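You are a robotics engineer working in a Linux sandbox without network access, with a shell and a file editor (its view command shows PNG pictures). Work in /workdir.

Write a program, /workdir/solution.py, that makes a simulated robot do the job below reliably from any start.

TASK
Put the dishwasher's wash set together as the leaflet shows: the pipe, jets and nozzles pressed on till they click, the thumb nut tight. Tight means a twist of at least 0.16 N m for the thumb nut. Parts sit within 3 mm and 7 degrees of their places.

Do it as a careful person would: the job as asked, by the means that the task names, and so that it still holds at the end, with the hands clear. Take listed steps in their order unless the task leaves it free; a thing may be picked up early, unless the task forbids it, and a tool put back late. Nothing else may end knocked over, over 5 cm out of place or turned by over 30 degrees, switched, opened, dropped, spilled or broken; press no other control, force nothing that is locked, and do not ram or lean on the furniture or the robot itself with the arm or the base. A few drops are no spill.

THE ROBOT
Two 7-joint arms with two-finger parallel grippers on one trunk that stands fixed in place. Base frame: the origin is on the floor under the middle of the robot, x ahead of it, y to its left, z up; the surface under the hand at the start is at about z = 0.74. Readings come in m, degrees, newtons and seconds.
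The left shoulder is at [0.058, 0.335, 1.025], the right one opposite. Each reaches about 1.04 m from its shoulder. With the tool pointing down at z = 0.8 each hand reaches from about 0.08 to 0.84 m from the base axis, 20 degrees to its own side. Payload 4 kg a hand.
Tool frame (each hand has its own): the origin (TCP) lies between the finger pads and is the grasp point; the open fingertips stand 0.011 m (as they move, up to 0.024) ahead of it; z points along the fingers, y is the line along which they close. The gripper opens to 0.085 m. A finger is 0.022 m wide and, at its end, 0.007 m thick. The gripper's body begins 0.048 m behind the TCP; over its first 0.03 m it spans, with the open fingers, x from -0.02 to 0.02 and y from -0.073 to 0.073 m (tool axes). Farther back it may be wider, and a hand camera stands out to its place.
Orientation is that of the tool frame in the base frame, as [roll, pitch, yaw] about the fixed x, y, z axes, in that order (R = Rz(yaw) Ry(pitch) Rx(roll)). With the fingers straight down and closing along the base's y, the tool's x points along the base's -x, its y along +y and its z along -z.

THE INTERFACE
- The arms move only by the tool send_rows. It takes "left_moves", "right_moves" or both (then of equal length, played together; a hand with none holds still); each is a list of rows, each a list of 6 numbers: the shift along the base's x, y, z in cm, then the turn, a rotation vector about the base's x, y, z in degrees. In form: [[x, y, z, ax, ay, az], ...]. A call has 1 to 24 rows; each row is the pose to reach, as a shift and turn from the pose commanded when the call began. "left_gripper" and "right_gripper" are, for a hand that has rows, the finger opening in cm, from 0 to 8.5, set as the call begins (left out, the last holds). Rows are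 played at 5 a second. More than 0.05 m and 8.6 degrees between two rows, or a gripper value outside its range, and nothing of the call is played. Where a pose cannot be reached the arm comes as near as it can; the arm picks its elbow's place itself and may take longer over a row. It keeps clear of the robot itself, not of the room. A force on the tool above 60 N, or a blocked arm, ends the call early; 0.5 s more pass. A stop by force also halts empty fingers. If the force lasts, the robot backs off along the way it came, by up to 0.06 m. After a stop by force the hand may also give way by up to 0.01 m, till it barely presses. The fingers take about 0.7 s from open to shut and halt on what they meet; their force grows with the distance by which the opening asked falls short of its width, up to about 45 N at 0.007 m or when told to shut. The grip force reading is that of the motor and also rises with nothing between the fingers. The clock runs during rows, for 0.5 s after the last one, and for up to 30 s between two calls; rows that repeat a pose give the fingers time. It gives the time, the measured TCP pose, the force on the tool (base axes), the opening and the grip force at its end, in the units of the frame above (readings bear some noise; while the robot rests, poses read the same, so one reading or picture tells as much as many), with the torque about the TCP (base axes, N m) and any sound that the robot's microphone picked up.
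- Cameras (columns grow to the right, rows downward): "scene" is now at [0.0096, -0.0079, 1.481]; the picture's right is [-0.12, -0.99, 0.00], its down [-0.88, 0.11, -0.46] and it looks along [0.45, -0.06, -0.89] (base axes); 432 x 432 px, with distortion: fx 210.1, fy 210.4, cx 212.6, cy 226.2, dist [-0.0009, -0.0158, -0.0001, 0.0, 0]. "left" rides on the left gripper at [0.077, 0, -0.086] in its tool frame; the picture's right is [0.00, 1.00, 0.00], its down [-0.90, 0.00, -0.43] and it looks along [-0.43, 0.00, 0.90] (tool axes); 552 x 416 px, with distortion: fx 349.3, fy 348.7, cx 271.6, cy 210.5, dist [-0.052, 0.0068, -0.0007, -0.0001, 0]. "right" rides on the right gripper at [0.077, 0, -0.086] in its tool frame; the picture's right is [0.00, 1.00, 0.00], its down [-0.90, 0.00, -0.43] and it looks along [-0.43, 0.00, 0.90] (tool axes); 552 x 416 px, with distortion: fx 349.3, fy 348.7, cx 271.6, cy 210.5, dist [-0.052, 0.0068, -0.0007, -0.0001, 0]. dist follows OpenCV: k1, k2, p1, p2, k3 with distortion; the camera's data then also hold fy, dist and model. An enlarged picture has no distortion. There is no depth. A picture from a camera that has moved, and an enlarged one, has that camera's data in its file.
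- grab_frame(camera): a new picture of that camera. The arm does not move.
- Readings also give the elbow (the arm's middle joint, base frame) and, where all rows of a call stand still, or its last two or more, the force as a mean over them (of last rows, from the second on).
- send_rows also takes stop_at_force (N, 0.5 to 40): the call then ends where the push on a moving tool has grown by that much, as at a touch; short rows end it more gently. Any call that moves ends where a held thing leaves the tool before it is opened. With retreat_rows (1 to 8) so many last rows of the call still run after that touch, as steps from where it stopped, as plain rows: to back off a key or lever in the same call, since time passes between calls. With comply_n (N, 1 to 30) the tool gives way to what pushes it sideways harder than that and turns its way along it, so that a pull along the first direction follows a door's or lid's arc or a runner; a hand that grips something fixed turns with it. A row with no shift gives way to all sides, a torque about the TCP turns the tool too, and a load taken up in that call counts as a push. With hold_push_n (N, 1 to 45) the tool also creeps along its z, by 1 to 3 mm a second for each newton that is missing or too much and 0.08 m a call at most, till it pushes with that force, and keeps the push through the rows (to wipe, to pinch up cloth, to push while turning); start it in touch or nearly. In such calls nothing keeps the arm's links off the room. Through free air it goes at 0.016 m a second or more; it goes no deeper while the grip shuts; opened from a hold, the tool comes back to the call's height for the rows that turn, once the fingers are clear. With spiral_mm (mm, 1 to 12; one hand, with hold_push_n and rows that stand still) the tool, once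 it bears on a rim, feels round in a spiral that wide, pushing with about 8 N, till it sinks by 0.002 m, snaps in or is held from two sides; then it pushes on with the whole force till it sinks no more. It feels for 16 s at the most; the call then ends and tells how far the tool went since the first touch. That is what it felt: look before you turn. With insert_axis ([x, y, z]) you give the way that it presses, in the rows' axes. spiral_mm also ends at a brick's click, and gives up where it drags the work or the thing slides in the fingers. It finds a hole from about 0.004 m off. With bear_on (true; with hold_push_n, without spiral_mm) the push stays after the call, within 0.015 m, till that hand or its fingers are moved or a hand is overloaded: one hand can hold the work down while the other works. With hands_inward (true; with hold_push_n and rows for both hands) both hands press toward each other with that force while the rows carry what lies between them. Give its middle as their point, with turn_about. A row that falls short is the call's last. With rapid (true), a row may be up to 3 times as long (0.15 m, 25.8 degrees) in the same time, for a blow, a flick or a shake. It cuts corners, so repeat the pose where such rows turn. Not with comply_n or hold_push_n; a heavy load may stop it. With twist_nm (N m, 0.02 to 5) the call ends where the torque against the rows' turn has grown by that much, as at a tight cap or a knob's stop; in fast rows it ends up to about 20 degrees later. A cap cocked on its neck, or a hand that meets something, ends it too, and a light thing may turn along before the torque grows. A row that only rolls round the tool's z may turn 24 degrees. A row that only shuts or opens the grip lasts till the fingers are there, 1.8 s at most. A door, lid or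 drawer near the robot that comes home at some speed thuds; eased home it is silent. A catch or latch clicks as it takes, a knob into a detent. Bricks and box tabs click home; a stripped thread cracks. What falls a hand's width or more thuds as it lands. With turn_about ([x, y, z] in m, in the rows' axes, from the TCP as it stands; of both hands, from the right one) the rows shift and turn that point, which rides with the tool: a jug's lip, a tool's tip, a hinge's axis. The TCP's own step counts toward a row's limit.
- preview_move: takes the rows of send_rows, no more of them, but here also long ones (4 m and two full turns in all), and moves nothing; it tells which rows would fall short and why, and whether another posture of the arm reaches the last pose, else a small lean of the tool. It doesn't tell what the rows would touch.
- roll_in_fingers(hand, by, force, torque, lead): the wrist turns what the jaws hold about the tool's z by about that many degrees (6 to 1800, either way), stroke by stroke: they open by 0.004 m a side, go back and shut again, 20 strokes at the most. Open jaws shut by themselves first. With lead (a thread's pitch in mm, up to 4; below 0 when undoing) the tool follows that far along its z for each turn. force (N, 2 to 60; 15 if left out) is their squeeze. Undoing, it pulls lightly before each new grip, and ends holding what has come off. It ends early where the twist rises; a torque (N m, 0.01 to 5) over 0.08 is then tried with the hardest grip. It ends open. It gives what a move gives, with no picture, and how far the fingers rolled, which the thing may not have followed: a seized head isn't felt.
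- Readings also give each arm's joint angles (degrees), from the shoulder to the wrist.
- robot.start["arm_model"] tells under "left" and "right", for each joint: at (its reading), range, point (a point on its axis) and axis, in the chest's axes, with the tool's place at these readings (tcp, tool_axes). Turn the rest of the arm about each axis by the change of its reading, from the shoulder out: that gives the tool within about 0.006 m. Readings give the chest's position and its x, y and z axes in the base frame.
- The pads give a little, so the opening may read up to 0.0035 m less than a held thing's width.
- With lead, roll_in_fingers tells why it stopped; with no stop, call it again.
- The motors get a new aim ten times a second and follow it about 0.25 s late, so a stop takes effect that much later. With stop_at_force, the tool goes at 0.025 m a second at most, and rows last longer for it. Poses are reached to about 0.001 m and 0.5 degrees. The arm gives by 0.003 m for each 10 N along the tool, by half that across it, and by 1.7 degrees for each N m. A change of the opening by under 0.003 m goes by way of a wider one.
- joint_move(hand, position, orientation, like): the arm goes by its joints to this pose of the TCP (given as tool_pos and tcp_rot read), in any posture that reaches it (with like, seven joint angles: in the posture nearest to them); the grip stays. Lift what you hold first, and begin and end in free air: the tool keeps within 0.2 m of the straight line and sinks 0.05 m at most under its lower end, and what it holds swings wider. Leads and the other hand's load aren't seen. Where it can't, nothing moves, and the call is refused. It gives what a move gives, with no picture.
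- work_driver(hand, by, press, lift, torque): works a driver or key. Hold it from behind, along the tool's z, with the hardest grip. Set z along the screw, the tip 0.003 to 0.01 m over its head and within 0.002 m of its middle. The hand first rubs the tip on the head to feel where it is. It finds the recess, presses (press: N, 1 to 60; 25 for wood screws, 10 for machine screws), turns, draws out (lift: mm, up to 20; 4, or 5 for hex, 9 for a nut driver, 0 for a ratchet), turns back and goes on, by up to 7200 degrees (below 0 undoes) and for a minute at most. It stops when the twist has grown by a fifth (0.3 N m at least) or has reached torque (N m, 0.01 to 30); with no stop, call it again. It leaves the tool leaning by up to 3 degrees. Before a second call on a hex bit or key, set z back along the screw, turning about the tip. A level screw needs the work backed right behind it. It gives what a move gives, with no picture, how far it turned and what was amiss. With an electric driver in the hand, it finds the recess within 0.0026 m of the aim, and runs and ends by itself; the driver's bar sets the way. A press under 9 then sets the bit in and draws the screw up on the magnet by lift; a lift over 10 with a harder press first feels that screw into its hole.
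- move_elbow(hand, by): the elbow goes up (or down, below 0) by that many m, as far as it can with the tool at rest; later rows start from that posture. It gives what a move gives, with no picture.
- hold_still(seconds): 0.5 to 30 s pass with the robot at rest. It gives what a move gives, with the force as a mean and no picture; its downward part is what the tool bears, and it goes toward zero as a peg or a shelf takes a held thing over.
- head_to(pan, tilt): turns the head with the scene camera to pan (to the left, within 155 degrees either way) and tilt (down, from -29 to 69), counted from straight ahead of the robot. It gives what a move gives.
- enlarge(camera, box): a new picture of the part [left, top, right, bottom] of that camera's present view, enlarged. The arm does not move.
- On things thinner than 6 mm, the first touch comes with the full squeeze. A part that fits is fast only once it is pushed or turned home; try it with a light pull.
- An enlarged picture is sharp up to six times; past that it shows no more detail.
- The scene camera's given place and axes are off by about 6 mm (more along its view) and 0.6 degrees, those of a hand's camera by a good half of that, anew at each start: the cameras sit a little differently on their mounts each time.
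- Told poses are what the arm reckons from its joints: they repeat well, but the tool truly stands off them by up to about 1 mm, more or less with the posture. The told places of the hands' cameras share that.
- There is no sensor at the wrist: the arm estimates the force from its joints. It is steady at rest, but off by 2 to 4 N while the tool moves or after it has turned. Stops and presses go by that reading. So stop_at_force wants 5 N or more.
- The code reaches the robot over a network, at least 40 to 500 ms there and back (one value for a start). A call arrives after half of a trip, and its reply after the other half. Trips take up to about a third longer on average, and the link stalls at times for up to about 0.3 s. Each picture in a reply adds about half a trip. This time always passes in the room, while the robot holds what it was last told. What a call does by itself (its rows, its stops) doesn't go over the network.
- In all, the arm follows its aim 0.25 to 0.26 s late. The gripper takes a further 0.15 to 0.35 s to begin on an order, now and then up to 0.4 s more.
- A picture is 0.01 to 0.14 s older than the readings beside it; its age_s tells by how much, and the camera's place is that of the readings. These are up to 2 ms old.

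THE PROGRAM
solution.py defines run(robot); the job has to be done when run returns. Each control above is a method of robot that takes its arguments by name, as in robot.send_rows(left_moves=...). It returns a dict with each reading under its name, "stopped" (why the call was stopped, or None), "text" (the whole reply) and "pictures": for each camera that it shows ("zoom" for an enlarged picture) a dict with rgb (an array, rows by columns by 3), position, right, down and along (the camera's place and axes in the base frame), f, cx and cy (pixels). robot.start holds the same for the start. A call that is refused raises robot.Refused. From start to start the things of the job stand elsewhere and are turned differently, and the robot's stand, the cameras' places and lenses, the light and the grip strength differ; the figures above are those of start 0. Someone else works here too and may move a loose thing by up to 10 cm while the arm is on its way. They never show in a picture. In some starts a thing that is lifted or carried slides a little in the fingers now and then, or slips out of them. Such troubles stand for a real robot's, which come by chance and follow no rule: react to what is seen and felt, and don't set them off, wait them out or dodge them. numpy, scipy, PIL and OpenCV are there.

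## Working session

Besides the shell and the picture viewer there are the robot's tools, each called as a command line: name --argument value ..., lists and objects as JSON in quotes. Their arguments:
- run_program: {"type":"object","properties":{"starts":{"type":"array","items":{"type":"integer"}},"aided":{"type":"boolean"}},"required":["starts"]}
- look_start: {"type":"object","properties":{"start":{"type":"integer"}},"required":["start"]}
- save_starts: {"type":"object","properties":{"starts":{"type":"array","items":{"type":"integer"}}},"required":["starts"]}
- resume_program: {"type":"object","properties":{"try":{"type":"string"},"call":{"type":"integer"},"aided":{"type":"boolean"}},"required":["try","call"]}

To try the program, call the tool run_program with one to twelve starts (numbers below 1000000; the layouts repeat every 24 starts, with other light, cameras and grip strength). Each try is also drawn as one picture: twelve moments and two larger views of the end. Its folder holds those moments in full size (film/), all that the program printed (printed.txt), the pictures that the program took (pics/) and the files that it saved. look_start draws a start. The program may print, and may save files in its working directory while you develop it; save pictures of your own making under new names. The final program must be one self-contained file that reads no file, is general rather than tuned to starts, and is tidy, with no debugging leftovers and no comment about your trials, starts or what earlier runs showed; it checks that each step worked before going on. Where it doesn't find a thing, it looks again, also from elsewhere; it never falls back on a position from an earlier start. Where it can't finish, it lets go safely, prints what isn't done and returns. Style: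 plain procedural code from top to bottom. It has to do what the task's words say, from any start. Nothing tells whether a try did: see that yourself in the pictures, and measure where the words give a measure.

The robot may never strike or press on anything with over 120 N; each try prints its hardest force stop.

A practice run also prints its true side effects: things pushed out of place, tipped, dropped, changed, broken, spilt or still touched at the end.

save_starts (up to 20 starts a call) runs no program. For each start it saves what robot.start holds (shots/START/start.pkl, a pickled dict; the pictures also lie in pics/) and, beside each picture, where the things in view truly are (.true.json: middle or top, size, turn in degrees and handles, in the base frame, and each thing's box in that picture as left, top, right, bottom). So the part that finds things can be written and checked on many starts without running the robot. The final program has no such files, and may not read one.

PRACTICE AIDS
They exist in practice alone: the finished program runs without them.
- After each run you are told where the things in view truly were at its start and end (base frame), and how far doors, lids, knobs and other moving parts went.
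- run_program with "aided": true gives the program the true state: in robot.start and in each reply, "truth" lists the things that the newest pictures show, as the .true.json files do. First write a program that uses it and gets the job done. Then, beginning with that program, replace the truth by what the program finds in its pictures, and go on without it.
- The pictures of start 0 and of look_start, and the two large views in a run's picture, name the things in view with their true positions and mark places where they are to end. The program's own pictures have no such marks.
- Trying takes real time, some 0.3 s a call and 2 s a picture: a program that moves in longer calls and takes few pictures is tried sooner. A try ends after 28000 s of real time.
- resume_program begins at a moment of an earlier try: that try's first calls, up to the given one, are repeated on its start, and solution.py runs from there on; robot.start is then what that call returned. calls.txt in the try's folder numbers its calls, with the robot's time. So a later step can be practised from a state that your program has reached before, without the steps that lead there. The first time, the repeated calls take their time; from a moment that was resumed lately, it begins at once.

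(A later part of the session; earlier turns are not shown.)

```bash
cd /workdir; cat src/3_finding.py src/4_motion.py
```

```text
# ---------------------------------------------------------------- finding things by colour

def colour_masks(view):
    """Masks of the job's colours, judged against the green table under the same light."""
    rgb = cv2.GaussianBlur(view["rgb"].astype(np.float32), (0, 0), 1.0) + 4
    red, blue = np.log(rgb[..., 0] / rgb[..., 1]), np.log(rgb[..., 2] / rgb[..., 1])
    green = (red + blue < -0.27) & (red < 0.03) & (blue > -0.45) & (blue < -0.05)
    if green.mean() < 0.01:
        return None
    red, blue = red - np.median(red[green]), blue - np.median(blue[green])
    light = rgb[..., 1] / np.median(rgb[..., 1][green])
    masks = dict(red=(red > 0.7) & (blue > -0.45), blue=(blue > 0.38) & (red < 0.08), yellow=blue < -0.45)
    plain = ~(masks["red"] | masks["blue"] | masks["yellow"])
    neutral = plain & (red + blue > 0.16) & (red < 0.45)
    masks.update(steel=neutral, white=neutral & (light > 0.85), grey=neutral | plain & (light < 0.35),
                 black=neutral & (light < 0.75) | plain & (light < 0.42))
    masks["table"] = (np.abs(red + blue) < 0.15) & (np.abs(red - blue) < 0.2)
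    return masks


def find_table(view):
    """The table's frame, with x pointing away from the robot, or None."""
    masks = colour_masks(view)
    if masks is None:
        return None
    field = signed(masks["table"], open_sight(view))
    middle = np.median(back_project(view, np.argwhere(masks["table"])[:, ::-1], TABLE_Z), axis=0)
    score, place = 0, frame(middle, heading(middle))
    for size in (1, 0.3, 0.1):
        inside, outside = (rectangle_outline(*(TABLE_HALF / MM + side * (6 + 40 * size)), 0, 20)[:, 0] for side in (-1, 1))
        spots = np.array(spread_out(place, 0.4 * size, 0.02 * size))[:, :3, 3]
        score, place = best_match(view, field, inside, [outside], spots, heading(place[:, 0]) + size * np.arange(-78, 79, 3))
    dbg("table", place, score)  #dbg
    return place if score > 0.1 else None


def table_spots(step, border):
    xs, ys = (np.arange(border - extent, extent - border, step) for extent in TABLE_HALF)
    return moved(world["table"], np.stack(np.meshgrid(xs, ys, 0), -1).reshape(-1, 3))


def scan_table():
    """One large, sharp view of the whole table, pieced together from enlarged head pictures."""
    whole = take_picture("scene")
    table = find_table(whole)
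    world["table"] = world["table"] if table is None else table
    size = np.array(whole["size"])
    spots = table_spots(0.03, 0)
    pixels = np.clip(project(whole, np.vstack([spots, spots + [0, 0, 0.06]])), 0, size)
    low, high = pixels.min(0), pixels.max(0)
    zoom = 3.2
    side = size[0] / zoom
    mosaic = dict(whole, f=zoom * whole["f"], centre=zoom * (whole["centre"] - low), size=tuple(map(int, zoom * (high - low))))
    tiles = [whole]
    for x in between([low[0] - 3], [max(low[0], high[0] - side) + 3], side - 8)[:, 0]:
        column = pixels[(pixels[:, 0] >= x) & (pixels[:, 0] <= x + side), 1]
        for y in np.arange(column.max() + 3, column.min() + 8, 8 - side):
            corner = np.clip([x, y - side], 0, size - side)
            tiles.append(take_picture("scene", [*corner, *(corner + side)]))
    mosaic["rgb"] = np.zeros((*mosaic["size"][::-1], 3), np.uint8)
    for tile in tiles:
        scale = mosaic["f"] / tile["f"]
        warp = np.column_stack([scale * np.eye(2), mosaic["centre"] - scale * tile["centre"]])
        cv2.warpAffine(tile["rgb"], warp, mosaic["size"], mosaic["rgb"], borderMode=cv2.BORDER_TRANSPARENT)
    return mosaic


def best_match(view, field, inside, outsides, spots, yaws):
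    """The place where the inside points are on the field's +1 and each set of outside points on its -1."""
    if not len(spots):
        return -1.0, None
    probes = np.vstack([inside, *outsides])
    weights = np.concatenate([np.full(len(inside), 0.5 / len(inside))]
                             + [np.full(len(points), -0.5 / len(points) / len(outsides)) for points in outsides])

    def scores(spots, stride):
        return np.array([sample(field, project(view, spots[:, None] + moved(frame(yaw=yaw), probes[::stride]))) @ weights[::stride]
                         for yaw in yaws])

    spots = spots[np.argsort(scores(spots, 5).max(0))[-100:]]
    table = scores(spots, 1)
    yaw, spot = np.unravel_index(table.argmax(), table.shape)
    return table.max(), frame(spots[spot], yaws[yaw])


def signed(mask, sight):
    return cv2.GaussianBlur(2 * mask.astype(np.float32) - 1, (0, 0), 1.2) * sight


def spots_on(view, field, step, height):
    """The spots of the table above which the field is set at this height."""
    spots = table_spots(step, 0.01)
    return spots[sample(field, project(view, spots[:, None] + [0, 0, height]))[:, 0] > 0.3]


def find_plate(view, masks):
    field = signed(masks["steel"], open_sight(view))
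    inside = np.vstack([rectangle_outline(157, 87, 0, 20), rectangle_outline(135, 40, 0, 20)[-20:]])[:, 0]
    outsides = [rectangle_outline(175, 105, 0, 20)[:, 0], np.vstack([circle_outline(11, 0, hole, 6) for hole in HOLES])[:, 0]]
    spots = spots_on(view, cv2.dilate(field, np.ones((15, 15))), 0.008, PLATE_HEIGHT) + [0, 0, PLATE_HEIGHT]
    score, place = best_match(view, field, inside, outsides, spots, np.arange(0, 360, 4))
    dbg("plate score", score)  #dbg
    if score < 0.5:
        return None
    guesses = [guess @ frame(yaw=yaw) for guess in spread_out(place, 0.008, 0.002) for yaw in range(-3, 4)]
    return fit_place(view, in_sight(view, plate_outline(), place), guesses, [0.003, 0.003, 0, 0, 0, 1])[0]


def find_leaflet(view, masks):
    sight = open_sight(view, solids_of(of_kind("plate", True)), 0.004)
    field = signed(~masks["table"], sight)
    inside = on_leaflet(np.linspace(-203, 203, 15), [8, 40, 80, 160])
    outsides = [on_leaflet(np.linspace(-200, 200, 30), -9), on_leaflet([-222, 222], np.arange(5, 120, 10))]
    yaws = heading(world["table"][:, 0]) + np.arange(-30, 31, 2)
    score, place = best_match(view, field, inside, outsides, spots_on(view, field, 0.008, 0.06), yaws)
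    dbg("leaflet score", score)  #dbg
    if score < 0.45:
        return None
    a, b, c, d = on_leaflet([-212, 212], [0, 303]) / MM
    outline = np.vstack([line_outline(*ends, 8) for ends in [(a, b), (a, c), (b, d), (c, d)]])
    guesses = [guess @ frame(yaw=yaw) for guess in spread_out(place, 0.015, 0.003) for yaw in range(-3, 4)]
    return fit_place(view, in_sight(view, outline, place), guesses, [0.003, 0.003, 0, 0, 0, 1])[0]


def match_arm(view, field, kind):
    length, near, far, top = PARTS[kind]["bar"]
    rails = [np.vstack([between((end * 28, side * (near + out), top), (end * (length - 12), side * (far + out), top), 10)
                        for end in (-1, 1) for side in (-1, 1)]) * MM for out in (-4, 8)]
    beyond = np.array([(end * (length + x), 0, top) for end in (-1, 1) for x in (4, 8, 12, 16)]) * MM
    hub = circle_outline(PARTS[kind]["top"][0][0] - 4, PARTS[kind]["top"][0][1], count=12)[:, 0]
    spots = spots_on(view, cv2.dilate(field, np.ones((11, 11))), 0.004, top * MM)
    return best_match(view, field, np.vstack([rails[0], hub]), [np.vstack([rails[1], beyond])], spots, np.arange(0, 180, 2))


def match_upright(view, field, kind, blob):
    middle = np.vstack(SOLIDS[kind])[:, 2].max() / 2
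    spots = back_project(view, blob[::1 + len(blob) // 400], table_height() + middle) - [0, 0, middle]
    spots = spots[over_table(spots, 0.012)]
    if not len(spots):
        return -1.0, None
    spot = spots.mean(0)
    centre = project(view, spot + [0, 0, middle])
    rim = project(view, spot + silhouette(view, body_of(kind), frame(spot), 24)[:, 0]) - centre
    band = unit(rim) * (1.5 + 0.002 * pixels_per_metre(view, spot))
    inside, outside = (back_project(view, centre + offsets, spot[2] + middle) - spot
                       for offsets in (np.vstack([rim - 0.6 * band, 0.6 * rim[::2]]), rim + band))
    return best_match(view, field, inside, [outside], spots, [0])


def find_parts(view, masks, sight):
    """The loose parts that this view shows, as (kind, place, score)."""
    found, sight = [], sight.copy()
    for kind in ARMS:
        if world["needed"][kind]:
            score, place = match_arm(view, signed(masks["steel"], sight), kind)
            dbg_note(kind, score, place)  #dbg
            if score > 0.7:
                found.append((kind, place, score))
            blank_out(sight, view, solids_of([dict(kind=kind, place=place)] if score > 0.7 else of_kind(kind, False)), 0.003)
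    matches = []
    on_table = blank_out(np.ones_like(sight), view, [np.vstack([table_spots(0.02, -0.02) + [0, 0, z] for z in (0, 0.07)])]) < sight
    for kind, part in PARTS.items():
        if kind not in ARMS and world["needed"][kind]:
            field = signed(ndimage.binary_fill_holes(masks[part["colour"]] & on_table), sight)
            count, labels, stats, _ = cv2.connectedComponentsWithStats((field > 0.2).astype(np.uint8))
            matches += [(*match_upright(view, field, kind, np.argwhere(labels == i)[:, ::-1]), kind)
                        for i in range(1, count) if stats[i, cv2.CC_STAT_AREA] > 20]
    for score, place, kind in sorted(matches, key=lambda match: -match[0]):
        taken = sum(other[0] == kind for other in found)
        if score > 0.45: dbg_note(kind, score, place)  #dbg
        if score > 0.6 and taken < world["needed"][kind]:
            solids = solids_of([dict(kind=kind, place=place)])
            if sample(sight, project(view, np.vstack(solids))).mean() > 0.5:
                found.append((kind, place, score))
                blank_out(sight, view, solids)
    return found


def note_parts(view):
    """Bring the list of loose parts up to date with what this view shows."""
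    masks = colour_masks(view)
    if masks is None:
        return
    sight = open_sight(view, solids_of([thing for thing in world["things"] if thing["seated"]]), 0.003)
    for thing in world["things"]:
        if not thing["seated"] and sample(masks["table"] * sight, project(view, np.vstack(solids_of([thing])))).mean() > 0.75:
            forget(thing)
    for kind, place, score in find_parts(view, masks, sight):
        known = nearest_loose(kind, place, 2 * radius_of(kind))
        if known is None or score >= known["score"]:
            forget(known)
            remember(kind, turn_to_handle(view, place) if kind == "basket" else place, score=score)
    for kind, count in world["needed"].items():
        for thing in sorted(of_kind(kind, False)[::-1], key=lambda thing: -thing["score"])[count:]:
            if count < 2 or thing["score"] < SURE:
                forget(thing)
    dbg_things(view)  #dbg


def turn_to_handle(view, place):
    """A basket's place, turned so that its x runs along the handle."""
    field = edge_field(view, max(0.8, 0.7 * MM * pixels_per_metre(view, place[:3, 3])))
    guesses = [spread_out(place @ frame(yaw=yaw), 0.003, 0.001) for yaw in range(0, 180, 3)]
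    scores = np.array([edge_agreement(view, field, part_outline(view, "basket", some[0]), some) for some in guesses])
    return np.reshape(guesses, (-1, 4, 4))[scores.argmax()]


# ---------------------------------------------------------------- finding a part that has strayed

def resting_places(kind):
    """All the ways a part may stand or lie."""
    rests = [resting_place(kind, lean) for lean in (0, *PARTS[kind]["rests"])]
    return np.array([frame(yaw=yaw) @ rest for rest in rests
                     for yaw in range(0, 360, 15 if abs(rest[2, 2]) < 1 or kind in ARMS else 360)])


def ground_spots(step):
    """Spots all over the table, the plate and the seated wash arm."""
    spots = table_spots(step, 0.003) + [0, 0, table_height() - TABLE_Z]
    levels = [spots, spots[over_plate(spots, 0)] + [0, 0, PLATE_HEIGHT]]
    for arm in of_kind("wash arm", True):
        length, width, _, top = np.array(PARTS["wash arm"]["bar"]) * MM
        x, y, z = moved(np.linalg.inv(arm["place"]), spots).T
        levels.append(spots[(np.abs(x) < length) & (np.abs(y) < width)] + [0, 0, top - z[0]])
    return np.vstack(levels)


def with_clues(view, kind):
    """The view with a mask of where no known thing could be taken for this part, and one of its colour there."""
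    colours = {other: part["colour"] for other, part in PARTS.items() if part["colour"] in ("red", "blue", "yellow")}
    alike = [thing for thing in world["things"] if colours.get(thing["kind"]) == colours.get(kind) or thing["kind"] == "leaflet"]
    solids = [moved(thing["place"], points) for thing in alike for i, points in enumerate(SOLIDS[thing["kind"]])
              if not (thing["seated"] and (thing["kind"], i) in FLAT_PIECES)]
    unknown, masks = open_sight(view, solids, 0.001), colour_masks(view)
    return dict(view, unknown=unknown, colour=unknown * (masks[PARTS[kind]["colour"]] if masks else 1))


def likeness(view, kind, places, blur, whole=True):
    """For each place, how much the picture there looks like this part; of an arm, the whole or the hub."""
    field = edge_field(view, blur) * view["unknown"][..., None]
    eyes = unit(np.einsum("pji,pj->pi", places[:, :3, :3], view["frame"][:3, 3] - places[:, :3, 3]))
    if kind not in ARMS:
        places = places @ nudge(turn=np.outer(heading(eyes.T), (0, 0, 1)))
    sides, scores = np.round(np.degrees(np.arcsin(eyes[:, 2])) / 5), np.zeros(len(places))
    for side in np.unique(sides):
        some = places[sides == side]
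        place = some[len(some) // 2]
        outline = face_outline(view, kind, place)[::3]
        if kind not in ARMS:
            outline = np.vstack([outline, silhouette(view, body_of(kind), place, 30)])
        elif whole:
            outline = np.vstack([outline, bar_outline(kind)[::4]])
        scores[sides == side] = edge_agreement(view, field, outline, some) if len(outline) else 0
    core = np.vstack(body_of(kind))[::23]
    core = 0.8 * core + 0.2 * core.mean(0)
    share = sample(view["colour"], project(view, core @ places[:, :3, :3].transpose(0, 2, 1) + places[:, None, :3, 3]))
    return scores * np.minimum(1, 0.1 + 1.3 * share.mean(1))


def spot_stray(view, kind, ruled_out):
    """The score and the middle of what looks most like a stray part of this kind in the view."""
    spots, rests = ground_spots(0.002), resting_places(kind)[::24 if kind in ARMS else 1]
    for point in ruled_out:
        spots = spots[np.linalg.norm((spots - point)[:, :2], axis=1) > 0.015]
    eye = view["frame"][:3, 3]
    crossing = spots + (eye - spots) * ((world["plate"][2, 3] - spots[:, 2]) / (eye - spots)[:, 2])[:, None]
    spots, places = spots[~over_plate(crossing, 0.005) | (spots[:, 2] > table_height() + 0.02)], []
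    colour = cv2.blur(view["colour"], (11, 11))
    for rest in rests:
        likely = spots[sample(colour, project(view, spots[:, None] + middle_of(kind, rest)))[:, 0] > 0.3]
        places.append(nudge(likely, 0 * likely) @ rest if len(likely) else np.zeros((0, 4, 4)))
    places = np.vstack(places)
    if not len(places):
        return 0.0, None
< truncated lines 275-290 >
...es @ nudge(0.002 * noise[0], (4 if kind in ARMS else 8) * noise[1])
        blurs = [1 + 0.001 * size * pixels_per_metre(view, middles[0]) for view in views]
        scores = sum(likeness(view, kind, places @ np.linalg.inv(centring), blur) for view, blur in zip(views, blurs))
        ranked = np.argsort(-scores)
        best = places[ranked[0]] @ np.linalg.inv(centring)
        keep = np.repeat(np.concatenate([ranked[leans[families[ranked]] == lean][:25] for lean in set(leans)]), 50)
        places, families = places[keep], families[keep]
        if kind not in ARMS:
            places[::3] = places[::3] @ frame(pitch=180)
    return best


def fit_pose(views, kind, middle):
    """The exact place of a part that lies near this point in any way, and the fit's quality."""
    place = guess_pose(views, kind, [middle])
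    if PARTS[kind].get("reversible") and lean_of(place) > 90:
        place = place @ frame(2 * middle_of(kind, frame()), pitch=180)
    if kind == "basket" and not has_fallen(kind, place):
        place = turn_to_handle(views[0], place)
    outlines = [in_sight(view, part_outline(view, kind, place), place, seated_above(middle[2] + 0.01)) for view in views]

    def segments(x):
        return [project(view, moved(place @ nudge(x[:3], x[3:]), outline)) for view, outline in zip(views, outlines)]

    windows = np.maximum(MM * pixels_per_metre(views[0], middle) * np.array([1.5, 1.2, 1]), [3, 2.5, 2])
    x, quality = fit_edges(views, segments, [0.001] * 3 + [3] * 3, windows)
    return squared_up(kind, place @ nudge(x[:3], x[3:])), quality


def squared_up(kind, place):
    """The place without any roll, and resting on the table or the plate if it nearly does."""
    if kind in ARMS:
        yaw, lean = heading(place[:, 0]), np.degrees(np.arcsin(place[2, 0])) * (abs(place[2, 0]) > 0.03)
    else:
        rest = nearest_rest(kind, lean_of(place))
        lean = rest if abs(rest - lean_of(place)) < 7 else lean_of(place)
        yaw = heading(-place[:, 2] if lean else place[:, 0])
    place = frame(middle_of(kind, place), yaw, lean) @ frame(-middle_of(kind, frame()))
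    gap = min((lowest_of(kind, place) - ground for ground in (table_height(), world["plate"][2, 3])), key=abs)
    return frame((0, 0, -gap)) @ place if -0.008 < gap < 0.0025 else place


# ---------------------------------------------------------------- reach, clearance and moves

def arm_shape(hand, poses):
    """The likely elbow and wrist for these poses, and the forearm's direction in the tool's axes."""
    up, tilt, side = np.array([0, 0, 1.0]), np.radians(poses[..., 4:]), toward(poses[..., 3])
    axes = [side * np.cos(tilt) + up * np.sin(tilt), toward(poses[..., 3] - 90), side * np.sin(tilt) - up * np.cos(tilt)]
    wrist = poses[..., :3] - WRIST_TO_TCP * axes[2]
    reach = np.linalg.norm(wrist - SHOULDER[hand], axis=-1, keepdims=True)
    line = (wrist - SHOULDER[hand]) / reach
    left = unit(np.cross(up, line))
    along = np.minimum((UPPER_ARM ** 2 - FOREARM ** 2 + reach ** 2) / (2 * reach), UPPER_ARM)
    swivel = 0.94 * np.cross(line, left) + 0.34 * SIDE[hand] * left
    elbow = SHOULDER[hand] + along * line + np.sqrt(UPPER_ARM ** 2 - along ** 2) * swivel
    return elbow, wrist, np.array([(unit(wrist - elbow) * axis).sum(-1) for axis in axes])


def strain(hand, poses):
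    """0 for an easy pose, 1 where the arm nears one of its limits or has failed several times."""
    elbow, wrist, forearm = arm_shape(hand, poses)
    line = wrist - SHOULDER[hand]
    reach, roll, bend = np.linalg.norm(line, axis=-1), heading(forearm), np.degrees(np.arccos(forearm[2]))
    twist = np.abs(wrap(roll - poses[..., 3] + heading(line.T)))
    lean = ((elbow - SHOULDER[hand]) * toward(heading(line.T))).sum(-1)
    ranges = [(reach, 0.66, 0.726), (reach, 0.33, 0.262), (np.abs(roll), 120, 158), (bend, 100, 114),
              (bend, 32, 16), (twist, 50, 90), (lean, 0.09, 0.02), (-SIDE[hand] * heading(line.T), 55, 80)]
    result = np.maximum(0, np.max([(value - easy) / (limit - easy) for value, easy, limit in ranges], axis=0))
    for failed_hand, failed in world["setbacks"]:
        alike = (np.abs(wrap(poses - failed)) < [0.07, 0.07, 0.12, 40, 15]) & (failed_hand == hand)
        result = result + 0.15 * alike[..., :3].all(-1) + 0.5 * alike.all(-1)
    return result


def obstacles(*without):
    things = [thing for thing in world["things"] if not any(thing is other for other in without)]
    points = np.vstack([np.zeros((0, 3))] + solids_of(things))
    return points[np.unique(np.round(points / 0.004) @ [1, 1e3, 1e6], return_index=True)[1]]


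def box_distance(points, place, boxes):
    local = (points - place[:3, 3]) @ place[:3, :3]
    near = local[((local > boxes[:, 0].min(0) - AMPLE_ROOM) & (local < boxes[:, 1].max(0) + AMPLE_ROOM)).all(1)].T[:, None]
    low, high = boxes.transpose(1, 2, 0)[..., None]
    return np.maximum(low - near, near - high).max(0).min(initial=AMPLE_ROOM)


def clearance(hand, poses, gap, points, load=None):
    """For each pose, the room between the hand, its forearm and its load and everything else."""
    boxes, rooms = hand_boxes(gap), []
    to_table, (back_wall, left_wall) = np.linalg.inv(world["table"]), TABLE_HALF + WALL_GAP
    for pose, elbow, wrist in zip(poses, *arm_shape(hand, np.array(poses))[:2]):
        tool = tool_frame(pose)
        x, y, z = moved(to_table @ tool, corners(boxes[2:]).reshape(-1, 3)).T
        slope = np.degrees(np.arcsin(unit(elbow - wrist)[2]))
        forearm = np.array([[(0, -0.05, -0.05), (FOREARM, 0.05, 0.05)]])
        room = [box_distance(points, tool, boxes), box_distance(points, frame(wrist, heading(elbow - wrist), slope), forearm),
                z.min() + 0.004, back_wall - x.max(), left_wall - y.max()]
        if load:
            room.append(box_distance(points, tool @ load["hold"], bounds_of(load["kind"])))
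        rooms.append(min(room))
    return np.array(rooms)


def turn_between(a, b):
    return Rotation.from_matrix(b[:3, :3] @ a[:3, :3].T).as_rotvec(degrees=True)


def aim_of(hand):
    return pose_of(world["aim"][hand])


def send(hand, poses, gap=None, **options):
    """Play these poses as rows, and keep track of the pose that the arm has been told to hold."""
    start = world["aim"][hand]
    options[hand + "_moves"] = [np.append(100 * (pose[:3] - start[:3, 3]), turn_between(start, tool_frame(pose))).tolist()
                                for pose in poses]
    if gap is not None:
        options[hand + "_gripper"] = float(100 * gap)
    reply = command("send_rows", **options)
    world["aim"][hand] = tool_frame(poses[-1])
    if "hold_push_n" in options or reply["stopped"] and "twist_nm" in options:
        world["aim"][hand] = tool_now(hand)
    elif reply["stopped"]:
        path = np.array([pose_of(start), *poses])
        path[:, 3] = np.unwrap(path[:, 3], period=360)
        path = np.linspace(path[:-1], path[1:], 100).reshape(-1, 5)
        miss = np.linalg.norm(wrap(path - pose_of(tool_now(hand))) * [1, 1, 1, MM, MM], axis=1)
        world["aim"][hand] = tool_frame(path[miss.argmin()])
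    return reply


def trim_aim(hand):
    """At rest in free air the tool stands where it was told to, give or take a little noise."""
    aim, tool = world["aim"][hand], tool_now(hand)
    shift, turn = tool[:3, 3] - aim[:3, 3], turn_between(aim, tool)
    aim[:3, 3] += shift * (1 if np.linalg.norm(shift) > 1.2 * MM else 0.25)
    aim[:3, :3] = nudge(turn=turn * (1 if np.linalg.norm(turn) > 0.9 else 0.25))[:3, :3] @ aim[:3, :3]


def straight(start, goal, step=0.025):
    """The rows of a straight move."""
    change = wrap(goal - start)
    rows = 1 + int(max(np.linalg.norm(change[:3]) / step, np.linalg.norm(change[3:]) / 7))
    return [start + change * (i + 1) / rows for i in range(rows)]


def glide(hand, goal, **options):
    return send(hand, straight(aim_of(hand), goal), **options)


def swing_hand(hand, by, step=7.6, sink=0.0, **options):
    """Turn the hand about the spindle."""
    shares = np.linspace(0, 1, 2 + min(23, int(abs(by) / step)))[1:]
    return send(hand, [pose_of(about_spindle(hand, by * share, -sink * share) @ world["aim"][hand]) for share in shares], **options)


def set_gap(hand, gap):
    return send(hand, [aim_of(hand)], gap)


def to_polar(hand, pose, roll=None):
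    """A pose as the wrist's bearing and distance from the shoulder, height, relative yaw and tilt."""
    _, wrist, forearm = arm_shape(hand, pose)
    line = wrist - SHOULDER[hand]
    roll = heading(forearm) if roll is None else roll
    return np.array([heading(line), np.hypot(*line[:2]), pose[2], roll + wrap(pose[3] - heading(line) - roll), pose[4]])


def from_polar(hand, polar, reach=0.7255):
    """The poses for these polar values, drawn in where the arm would fall short."""
    bearing, distance, height, yaw, tilt = np.transpose(polar)
    rise = height + WRIST_TO_TCP * np.cos(np.radians(tilt)) - SHOULDER[hand][2]
    distance = np.minimum(distance, np.sqrt(reach ** 2 - rise ** 2))
    lean = WRIST_TO_TCP * np.sin(np.radians(tilt))
    x, y, _ = (SHOULDER[hand] + distance[:, None] * toward(bearing) + lean[:, None] * toward(bearing + yaw)).T
    return np.column_stack([x, y, height, bearing + yaw, tilt])


def route(hand, knots):
    """Poses through these polar knots, three to a row."""
    polar = np.vstack([np.linspace(a, b, 40) for a, b in zip(knots, knots[1:])])
    change = np.diff(from_polar(hand, polar), axis=0)
    rows = np.maximum(np.linalg.norm(change[:, :3], axis=1) / 0.044, np.linalg.norm(change[:, 3:], axis=1) / 7.8)
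    rows = np.append(0, np.cumsum(rows + 1e-9))
    stops = np.linspace(0, rows[-1], 3 * int(np.ceil(rows[-1])) + 1)
    return from_polar(hand, np.column_stack([np.interp(stops, rows, values) for values in polar.T]))


def find_route(hand, goal, gap, load):
    """The best of a family of routes: short, clear of everything known and, with a load, low."""
    start, roll = aim_of(hand), wrist_roll(hand)
    first, last = to_polar(hand, start, roll), to_polar(hand, goal)
    routes = [route(hand, [first, last])]
    for back in (0, 0.08):
        ends = [to_polar(hand, pose - [*(back * tool_frame(pose)[:3, 2]), 0, 0], near)
                for pose, near in [(start, roll), (goal, last[3])]]
        lowest = max(ends[0][2], ends[1][2])
        for share in (0, 0.3, 0.5, 0.7) if load and not back else (0,):
            foot = ends[0] + share * (ends[1] - ends[0]) * [1, 1, 0, 1, 1]
            for height in np.arange(lowest, max(lowest + 0.01, TRAVEL_TOP), 0.035):
                for distance in (0.8, 0.58, 0.45):
                    tops = [np.array([end[0], min(end[1], distance), height, *end[3:]]) for end in (foot, ends[1])]
                    routes.append(route(hand, [first, foot, *tops, ends[1], last]))
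    other = other_hand(hand)
    points = np.vstack([obstacles(), *arm_surface(other, reading(other, "elbow"), tool_now(other))])
    lengths = [len(poses) / 3 + (200 * (poses[:, 2].mean() - TABLE_Z) if load else 0) for poses in routes]
    best = np.inf, None
    for cost, poses in sorted(zip(lengths, routes), key=lambda pair: pair[0]):
        cost += 60 * max(0, strain(hand, poses).max() - max(1.0, strain(hand, start)))
        if cost < best[0]:
            room = clearance(hand, poses, gap, points, load)
            wanted = [0.8 * room[i] + 0.1 * np.linalg.norm(poses[:, :3] - poses[i, :3], axis=1) for i in (0, -1)]
            cost += 3000 * max(0, np.max(np.minimum(np.minimum(*wanted), 0.9 * AMPLE_ROOM) - room))
            if cost < best[0]:
                best = cost, poses
                dbg_room = room.min()  #dbg
    dbg("route", hand, len(best[1]) // 3, "cost", best[0], "room", dbg_room * 1000, "strain", strain(hand, best[1]).max(), "z", best[1][:, 2].mean(), "to", goal)  #dbg
    return best[1]


def other_hand(hand):
    return "right" if hand == "left" else "left"


def follow_route(hand, goal, gap, load):
    """Returns why the hand was stopped on its way, or None."""
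    poses = find_route(hand, goal, max(gap or 0, reading(hand, "finger_gap")), load)
    rows = [poses[1], *poses[3:-1:3], poses[-2], goal, goal]
    for part in np.array_split(rows, 1 + (len(rows) - 1) // 22):
        stopped = send(hand, part, gap)["stopped"]
        if stopped:
            break
    trim_aim(hand)
    return stopped


def recover_posture(hand, load):
    """Lift the hand and bring the arm back into its usual posture by its joints."""
    dbg("RECOVER", hand, reading(hand, "joint angles"))  #dbg
    bearing, distance, _, yaw, tilt = to_polar(hand, aim_of(hand))
    ahead = np.clip(bearing, -40, 40)
    lifted, easy = from_polar(hand, [(bearing, distance, TRAVEL_TOP, yaw, tilt), (ahead, 0.45, TRAVEL_TOP, 0, 0)], 0.68)
    follow_route(hand, lifted, None, load)
    orientation = Rotation.from_matrix(tool_frame(easy)[:3, :3]).as_euler("xyz", degrees=True)
    command("joint_move", hand=hand, position=easy[:3].tolist(), orientation=orientation.tolist(),
            like=[float(-SIDE[hand] * ahead), 20, 0, 75, 0, 85, 0])
    world["aim"][hand] = tool_now(hand)


def travel(hand, goal, gap=None, load=None):
    """Go to a pose through free air; tells whether the hand got there."""
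    bent_backwards, askew = reading(hand, "joint angles")[[1, 5]].min() < 0, abs(tool_now(hand)[2, 1]) > 0.08
    if bent_backwards or askew:
        recover_posture(hand, load)
    stopped = follow_route(hand, goal, gap, load)
    arrived = not stopped and np.linalg.norm(tool_now(hand)[:3, 3] - goal[:3]) < 0.004
    if not arrived and "left the tool" not in str(stopped):
        world["setbacks"].append((hand, goal))
    return arrived


def park(hand):
    """Swing the arm aside, out of the other arm's way and out of the head camera's view of the table."""
    eye = frame((0, 0, 1.48), heading(world["table"][:, 3]), 40) * [1, -1, -1, 1]
    view = dict(frame=eye, f=100, centre=np.array([150, 150]))
    spots = project(view, table_spots(0.05, 0.05))
    ahead = heading(world["table"][:3, 3] - SHOULDER[hand])
    yaw = np.clip(wrist_roll(hand), -100, 100)
    swings = np.arange(30, 121, 10)
    poses = from_polar(hand, [(ahead + SIDE[hand] * swing, 0.37, TABLE_Z + 0.29, yaw, 0) for swing in swings])
    costs = swings / 1000 + 100 * (AMPLE_ROOM - clearance(hand, poses, WIDE_OPEN, obstacles()))
    costs += np.maximum(0, 0.98 - np.linalg.norm(poses[:, :3] - SHOULDER[other_hand(hand)], axis=1))
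    for i, pose in enumerate(poses):
        arm = arm_surface(hand, arm_shape(hand, pose)[0], tool_frame(pose))
        costs[i] += 1 - sample(blank_out(np.ones((300, 300), np.float32), view, arm), spots).mean()
    travel(hand, poses[costs.argmin()], WIDE_OPEN)
    world["parked"].add(hand)


def bring_in(hand):
    """Give this hand the table to itself."""
    if other_hand(hand) not in world["parked"]:
        park(other_hand(hand))
    world["parked"].discard(hand)


def park_both():
    for hand in SIDE:
        if hand not in world["parked"]:
            park(hand)
```

```bash
cd /workdir; cat src/5_survey.py src/6_planning.py
```

```text
# ---------------------------------------------------------------- surveying and measuring

def viewpoint(hand, points, distance, yaws, tilts=(-10, 5, 20, 35, 48), solids=(), side=0):
    """A score and the pose from which the hand camera sees these points best: from above or, with
    a side of 1 or -1, aslant from the left or the right."""
    target, polar = points.mean(0), []
    for yaw in heading(target - SHOULDER[hand]) + np.array(yaws):
        for tilt in tilts:
            for way in (distance, distance + 0.06):
                camera = hand_view(hand, tool_frame([0, 0, 0, yaw, tilt]))["frame"]
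                polar.append(to_polar(hand, np.array([*(target - moved(camera, (0, -0.15 * way, way))), yaw, tilt])))
    poses = from_polar(hand, polar, 0.7)
    poses = poses[strain(hand, poses) < 0.9]
    best, things = (-1.0, None), obstacles()
    for pose in poses:
        view = hand_view(hand, tool_frame(pose))
        ray = view["frame"][:3, 3] - target
        score = sample(open_sight(view, solids), project(view, points)).mean()
        score -= 0.05 * strain(hand, pose) + 0.3 * (1 - unit(ray)[2]) + abs(np.linalg.norm(ray) - distance)
        score += 0.2 * side * unit(ray) @ toward(heading(target) + 90)
        if score > best[0] and clearance(hand, [pose], WIDE_OPEN, things)[0] > 0.025:
            best = score, pose
    return best


def calibrate(hand):
    """Look at the plate from several sides to learn where it is and how the hand camera sits."""
    bring_in(hand)
    turn = np.sign(wrist_roll(hand)) or 1
    views = []
    for yaw, tilts, end in [(115, (-10, 5), 1), (40, (30, 42), -1), (-40, (15, 30, 42), 1), (-115, (-10, 5), -1)]:
        points = moved(world["plate"], plate_outline()[:, 0] * [0.7, 1, 1] + [0.06 * end, 0, 0])
        score, pose = viewpoint(hand, points, 0.33, turn * yaw + np.array([-20, 0, 20]), tilts)
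        dbg("view", hand, score, pose)  #dbg
        if score > 0 and travel(hand, pose, WIDE_OPEN):
            views.append(take_picture(hand))
    if not views:
        return views
    fits = [fit_place(view, in_sight(view, plate_outline(), world["plate"]), spread_out(world["plate"], 0.03, 0.002),
                      [0.003, 0.003, 0.004, 0, 0, 1]) for view in views]
    plate = max(fits, key=lambda fit: fit[1])[0]
    plate[:3, 3] = [*np.median([place[:2, 3] for place, _ in fits], axis=0), TABLE_Z + PLATE_HEIGHT]
    outlines = [in_sight(view, plate_outline(), plate) for view in views]

    def segments(x):
        return [project(corrected(view, x[4:]), moved(plate @ frame(x[:3], x[3]), outline)) for view, outline in zip(views, outlines)]

    spread = [0.005, 0.005, 0.001, 1] + [0.004, 0.004, 0.006] + [0.5] * 3 + [0.1] * 3
    x, quality = fit_edges(views, segments, spread, [12, 8, 5, 3, 2, 1.5, 1.5])
    dbg("calibrated", hand, len(views), "q", quality, plate @ frame(x[:3], x[3]), x[4:7] * 1000, x[7:], [round(f[1], 2) for f in fits])  #dbg
    if quality > 0.6:
        world["correction"][hand], world["plate_for"][hand] = x[4:], plate @ frame(x[:3], x[3])
    return [corrected(view) for view in views]


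def correct_head_camera(view, seen):
    """Correct the head camera, which saw the plate at this place, by where the plate truly is."""
    start = world["correction"]["scene"] + np.pad((world["plate"] - seen)[:3, 3] @ view["frame"][:3, :3], (0, 6))
    outline = moved(world["plate"], in_sight(view, plate_outline(), seen))
    x, quality = fit_edges([view], lambda x: [project(corrected(view, start + x), outline)],
                           [0.012] * 3 + [0.7] * 3 + [0] * 3, [6, 4, 2, 1.5, 1.5])
    dbg("head", quality, (start + x)[:3] * 1000, x[3:6])  #dbg
    world["correction"]["scene"] = start + x if quality > 0.6 else start
    return corrected(view)


def face_table():
    """Turn the head to the middle of the table, searching for it if need be."""
    for pan in (None, 0, 60, -60):
        if pan is not None:
            command("head_to", pan=pan, tilt=50)
        world["table"] = find_table(take_picture("scene"))
        if world["table"] is not None:
            command("head_to", pan=float(heading(world["table"][:, 3])), tilt=54)
            return True
    return False


def note_fixtures(view, masks):
    world["things"] = []
    remember("plate", world["plate"], True)
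    leaflet = find_leaflet(view, masks)
    if leaflet is not None:
        remember("leaflet", leaflet, True)
    note_seated()


def survey():
    """Find the table, the plate, the leaflet and the parts, and calibrate all three cameras."""
    for _ in range(3):
        if not face_table():
            continue
        world["parked"].clear()
        park_both()
        view = scan_table()
        masks = colour_masks(view)
        seen = find_plate(view, masks)
        if seen is None:
            continue
        world["plate"] = seen
        note_fixtures(view, masks)
        far, near = sorted(SIDE, key=lambda hand: -np.linalg.norm(SHOULDER[hand] - seen[:3, 3]))
        views = calibrate(far) + calibrate(near)
        if near in world["plate_for"]:
            world["plate"] = world["plate_for"][near]
            view = correct_head_camera(view, seen)
            note_fixtures(view, masks)
            for view in [view, *views]:
                note_parts(view)
            return True
    return False


# ---------------------------------------------------------------- planning grips
# A grip is (cost, width, tool frame in the part's frame).

def tilted_grips(ways, tilts):
    """Grips from above; a way is (cost, width, distance from the axis, height of the fingertips, yaw)."""
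    result = []
    for cost, width, x, height, yaw in ways:
        for tilt in tilts:
            sine, cosine = np.sin(np.radians(abs(tilt))), np.cos(np.radians(tilt))
            aside = 6 * np.clip(tilt / 30, -1, 1)
            contact = tool_frame([x * MM, 0, (height + (11 - abs(aside)) * sine + 4 * cosine) * MM, yaw, tilt])
            tool = contact @ frame((aside * MM, 0, 4 * MM - fingertip(width * MM)))
            result.append((cost + abs(tilt) / 22, width * MM, tool))
    return result


def carrying_grips(kind, tilts=TILTS):
    width, height = PARTS[kind]["grip"]
    ways = [(0, width, 0, height, 0)]
    if kind == "basket":
        ways += [(2, 55, 0, 31, yaw) for yaw in range(0, 180, 20)]
    if kind in ARMS:
        ways += [(0.8, width, 0, height, side * PARTS[kind]["slant"]) for side in (-1, 1)]
        ways += [(cost + 0.7, width, 0, height + 6, yaw) for cost, *_, yaw in ways]
    return tilted_grips(ways, tilts)


def dragging_grips(kind):
    """Grips on a spray arm's bar; lifted by one of these, the arm would swing down."""
    length, near, far, top = PARTS[kind]["bar"]
    ways = [(0, 2.2 * np.interp(abs(x), [26, length], [near, far]), x, top - 10, 0) for x in (-135, -95, -35, 35, 95, 135)]
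    return tilted_grips(ways, TILTS)


def turning_grips(kind, lean, new_lean):
    """Grips by which a fallen part can be brought to a new lean: across its widest piece, or by its ends."""
    points, width = np.vstack(body_of(kind)), 2 * radius_of(kind)
    waist = points[np.hypot(*points.T[:2]) > 0.49 * width, 2]
    shifts = (0, -0.016, 0.016) if np.ptp(waist) > 0.04 else (0,)
    contacts = []
    for tilt in range(TILT_RANGE[0], TILT_RANGE[1] + 1, 6):
        for side in (-1, 1):
            if TILT_RANGE[0] <= round(tilt + side * (lean - new_lean)) <= TILT_RANGE[1]:
                contacts += [(abs(tilt) / 40 + 30 * abs(shift), width, tool_frame([0, 0, waist.mean() + shift, 0, tilt + side * lean]))
                             for shift in shifts]
            if round(lean) == new_lean == 90:
                ends = np.linalg.inv(resting_place(kind, 90)) @ tool_frame([0, 0, width / 2, 90 * side, tilt])
                contacts.append((abs(tilt) / 40 + 1, points[:, 2].max(), ends))
    return [(cost, width, contact @ frame((0, 0, 5 * MM - fingertip(width)))) for cost, width, contact in contacts]


def seat_of(hand, kind, index):
    if kind in CARRIER:
        near, far = PARTS[CARRIER[kind]]["studs"]
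        stud = frame(((-near, near, -far, far)[index] * MM, 0, 0))
        return on_plate(hand, SPINDLE, PARTS[kind]["seat"], world["swing"][CARRIER[kind]]) @ stud
    xy = HOLES[index] if kind == "basket" else SOCKET if kind == "pipe" else SPINDLE
    return on_plate(hand, xy, PARTS[kind]["seat"], world["swing"].get(kind, 0))


def note_seated():
    """Put the seated parts where the plate and the swing of the arms have them now."""
    world["things"] = [thing for thing in world["things"] if not thing["seated"] or thing["kind"] not in PARTS]
    for kind, index in world["done"]:
        remember(kind, seat_of(None, kind, index), True)
    world["needed"] = {kind: sum(step[0] == kind for step in STEPS if step not in world["done"]) for kind in PARTS}


def loose_site(kind, place, points, aslant=False):
    """A site is where a part is taken or put: its place, the height of the ground and the obstacles
    above that, how far the hand withdraws from there (straight up, or aslant along its fingers),
    and the heights from which the part may be let go."""
    floor = lowest_of(kind, place)
    return dict(place=place, floor=floor, points=points[points[:, 2] > floor + 0.002], rise=HOVER, aslant=aslant,
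                drops=[0.0], options={})


def seat_site(kind, index):
    carrier = of_kind(CARRIER[kind], True)[0] if kind in CARRIER else None
    entry, slides = PARTS[kind]["entry"], not PARTS[kind].get("clicks") and kind != "nut"
    return dict(place=seat_of(None, kind, index), floor=0, points=obstacles(carrier), rise=(entry + 25) * MM,
                aslant=False, drops=np.arange(0, 0.36 * entry if slides else 1, 4) * MM, options={})


def withdrawn(pose, site, way):
    return pose - [*(way * tool_frame(pose)[:3, 2]), 0, 0] if site["aslant"] else raised(pose, way)


def lift_needed(poses, width, floor):
    """How much higher the hand has to be than these poses, to stay off the ground."""
    x, _, z = corners(hand_boxes(width)).reshape(-1, 3).T
    tilts = np.radians(poses[..., 4:])
    return np.maximum(0, floor + 0.0012 - poses[..., 2] - (x * np.sin(tilts) - z * np.cos(tilts)).min(-1))


def within_reach(hand, kind, site, width, grip):
    """The poses for this grip at this site that the arm can take, as (cost, pose)."""
    spins = range(0, 360, 15 if spins_freely(kind, site["place"]) else 180)
    poses = np.array([pose_of(site["place"] @ frame(yaw=spin) @ grip) for spin in spins])
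    lifts = lift_needed(poses, width, site["floor"])
    poses[:, 2] += lifts
    efforts = np.maximum(strain(hand, poses), strain(hand, np.array([withdrawn(pose, site, site["rise"]) for pose in poses])))
    return [(cost + 60 * lift, pose) for cost, pose, lift in zip(efforts, poses, lifts)
            if cost < 1 and lift < 0.009 and TILT_RANGE[0] <= round(pose[4]) <= TILT_RANGE[1]]


def with_room(hand, kind, site, width, grip):
    """Those of the poses within reach where the hand has room, as (cost, pose, drop)."""
    key, gap = (hand, grip.tobytes()), width + FINGER_PLAY
    if key not in site["options"]:
        site["options"][key] = []
        for cost, pose in within_reach(hand, kind, site, width, grip):
            drop = next((z for z in site["drops"] if clearance(hand, [raised(pose, z)], gap, site["points"]) > 0.003), None)
            if drop is not None:
                room = clearance(hand, [withdrawn(pose, site, way) for way in np.linspace(drop, site["rise"], 4)], gap, site["points"])
                cost += 1.5 * max(0, 1 - room.min() / 0.012) + 1 - room.mean() / AMPLE_ROOM
                if room.min() > 0.003:
                    site["options"][key].append((cost, pose, drop))
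    return site["options"][key]


def plan_move(kind, source, target, grips):
    """The easiest way for one hand to take a part from one site to the other, or None."""
    best = dict(cost=np.inf)
    for grip_cost, width, grip in sorted(grips, key=lambda grip: grip[0]):
        for hand in SIDE:
            base = grip_cost + 0.2 * (hand in world["parked"])
            if base >= best["cost"]:
                continue
            picks = with_room(hand, kind, source, width, grip)
            puts = with_room(hand, kind, target, width, grip) if picks else []
            rolls = [[to_polar(hand, option[1])[3] for option in options] for options in (picks, puts)]
            for (pick_cost, pick, _), pick_roll in zip(picks, rolls[0]):
                for (put_cost, put, drop), put_roll in zip(puts, rolls[1]):
                    cost = base + pick_cost + put_cost + (abs(pick_roll - wrist_roll(hand)) + abs(put_roll - pick_roll)) / 600
                    if cost < best["cost"]:
                        best = dict(cost=cost, hand=hand, width=width, pick=pick, put=put, drop=drop)
    return dict(best, kind=kind, source=source, target=target, purpose="seat") if "hand" in best else None


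def cheapest(plans):
    return min(filter(None, plans), key=lambda plan: plan["cost"], default=None)


def free_places(kind, lean, points, near, far):
    """Free places on the table that suit the hand nearer to each of two points, the best first."""
    spots = table_spots(0.04, 0.12 if lean else 0.06)
    spots[:, 2] = table_height()
    cost = 0.3 * np.linalg.norm(spots - near, axis=1)
    for point in (near, far):
        shoulder = min(SHOULDER.values(), key=lambda shoulder: np.linalg.norm(shoulder - point))
        cost += 10 * (np.linalg.norm((spots - shoulder)[:, :2], axis=1) - 0.5) ** 2
    rest = resting_place(kind, lean)
    shape = moved(rest, np.vstack(SOLIDS[kind]))
    column = np.array([(shape.min(0) - [0.015, 0.015, 0], shape.max(0) + [0.015, 0.015, 0.3])])
    for spot in spots[np.argsort(cost)]:
        for yaw in (0,) if spins_freely(kind, rest) else range(0, 360 if lean else 180, 30):
            place = frame(spot, yaw)
            if over_table(moved(place, corners(column)), 0.005).all() and box_distance(points, place, column) == AMPLE_ROOM:
                yield place @ rest


def plan_relay(kind, source, seat, points, lean=0):
    """A move to a place on the table from where the part can be seated or, if it is to lean there, stood up."""
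    fallen, here = has_fallen(kind, source["place"]), source["place"][:3, 3]
    grips = turning_grips(kind, lean_of(source["place"]), lean) if fallen else carrying_grips(kind, TILTS + STEEP_TILTS)
    grips, plans = [grip for grip in grips if any(with_room(hand, kind, source, *grip[1:]) for hand in SIDE)], []
    for _, place in zip(range(150 if grips else 0), free_places(kind, lean, points, here, here if fallen else seat["place"][:3, 3])):
        stop = loose_site(kind, place, points)
        first = plan_move(kind, source, stop, grips)
        if first and lean:
            next_lean = nearest_rest(kind, 90) if lean > 90 else 0
            onward = loose_site(kind, at_rest(kind, place, next_lean), points)
            second = plan_move(kind, stop, onward, turning_grips(kind, lean, next_lean))
        else:
            second = first and plan_move(kind, stop, stop if fallen else seat, carrying_grips(kind))
        if second:
            plans.append(dict(first, cost=first["cost"] + second["cost"], purpose="relay"))
            if len(plans) == 6:
                break
    return cheapest(plans)


def plan_drag(kind, source, points):
    """A short way along the table, for a spray arm that lies too close to something to be lifted."""
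    for way in (0.025, 0.05, 0.08):
        plans = []
        for direction in heading(source["place"][:, 0]) + np.arange(0, 360, 45):
            places = [frame(share * way * toward(direction)) @ source["place"] for share in np.linspace(0, 1, 6)]
            rooms = [box_distance(points, place, bounds_of(kind)) for place in places]
            stop = loose_site(kind, places[-1], points)
            borne = (over_plate if source["floor"] > table_height() + 0.02 else over_table)(places[-1][:3, 3], 0.01)
            onward = borne and min(rooms) >= min(rooms[0], 0.006) and plan_move(kind, stop, stop, carrying_grips(kind))
            plan = onward and plan_move(kind, source, stop, dragging_grips(kind))
            plans.append(plan and dict(plan, cost=plan["cost"] + onward["cost"], purpose="drag"))
        if any(plans):
            return cheapest(plans)
    return None


def plan_detour(thing, seat):
    """A move that brings a fallen or awkwardly placed part closer to where it can be seated from."""
    kind, place, points = thing["kind"], thing["place"], obstacles(thing)
    leans = {0, nearest_rest(kind, 90), nearest_rest(kind, max(90, lean_of(place)))} if has_fallen(kind, place) else {0}
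    choices = [(place, lean) for lean in sorted(leans)]
    if lean_of(place) > 1 and kind not in ("basket", "pipe", *ARMS):
        choices.append((at_rest(kind, place, 0), 0))  # Small parts can be picked out from any side.
    for taken_for, lean in choices:
        for aslant in (False, True):
            plan = plan_relay(kind, loose_site(kind, taken_for, points, aslant), seat, points, lean)
            if plan:
                return plan
    return plan_drag(kind, loose_site(kind, place, points), points) if kind in ARMS else None


def plan_step(kind, index):
    """Choose a loose part for this seat and plan its next move; returns None if there is none."""
    seat = seat_site(kind, index)
    things = sorted(of_kind(kind, False), key=lambda thing: np.linalg.norm((thing["place"] - seat["place"])[:2, 3]))
    for thing in things:
        source = loose_site(kind, thing["place"], obstacles(thing))
        plan = not has_fallen(kind, thing["place"]) and plan_move(kind, source, seat, carrying_grips(kind))
        if plan:
            return dict(plan, thing=thing)
    for thing in things:
        plan = plan_detour(thing, seat)
        if plan:
            return dict(plan, thing=thing)
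    return None


def plan_swing(kind, by):
    """A grip on an outer jet or nozzle, or on its bare stud, by which their arm can be turned this far."""
    plans = []
    for index in (2, 3):
        place, grips = seat_of(None, kind, index), carrying_grips(kind)
        if (kind, index) not in world["done"]:
            grips = tilted_grips([(0, 2 * PARTS[CARRIER[kind]]["stud"][0], 0, 2, 0)], TILTS)
        points = obstacles(*of_kind(kind, True), *of_kind(CARRIER[kind], True))
        plan = plan_move(kind, *[loose_site(kind, place, points)] * 2, grips)
        if plan:
            way = [pose_of(about_spindle(None, turn) @ tool_frame(plan["pick"])) for turn in np.linspace(0, by, 6)]
            way = np.array(way + [raised(way[-1], 0.04)])
            if strain(plan["hand"], way).max() < 1 and clearance(plan["hand"], way, plan["width"] + FINGER_PLAY, points).min() > 0.003:
                plans.append(plan)
    return cheapest(plans)


def plan_strokes():
    """The hand, the first pose and the sweep of the longest strokes that turn the nut, or None."""
    points, plans = obstacles(*of_kind("nut", True)), []
    for hand in SIDE:
        for cost, width, grip in carrying_grips("nut"):
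            poses = np.array([pose_of(seat_of(hand, "nut", 0) @ frame(yaw=-yaw) @ grip) for yaw in range(0, 360, 5)])
            effort = np.maximum(strain(hand, poses), strain(hand, raised(poses, 0.04)))
            effort += clearance(hand, poses, width + FINGER_PLAY, points) < 0.003
            for sweep in (45, 90, 135, 180):
                worst = np.max([np.roll(effort, -i) for i in range(sweep // 5 + 3)], axis=0)
                if worst.min() < 0.9:
                    plans.append(dict(cost=cost + 2 * worst.min() + 300 / sweep + (hand in world["parked"]),
                                      hand=hand, first=poses[worst.argmin()], sweep=sweep))
    return cheapest(plans)
```

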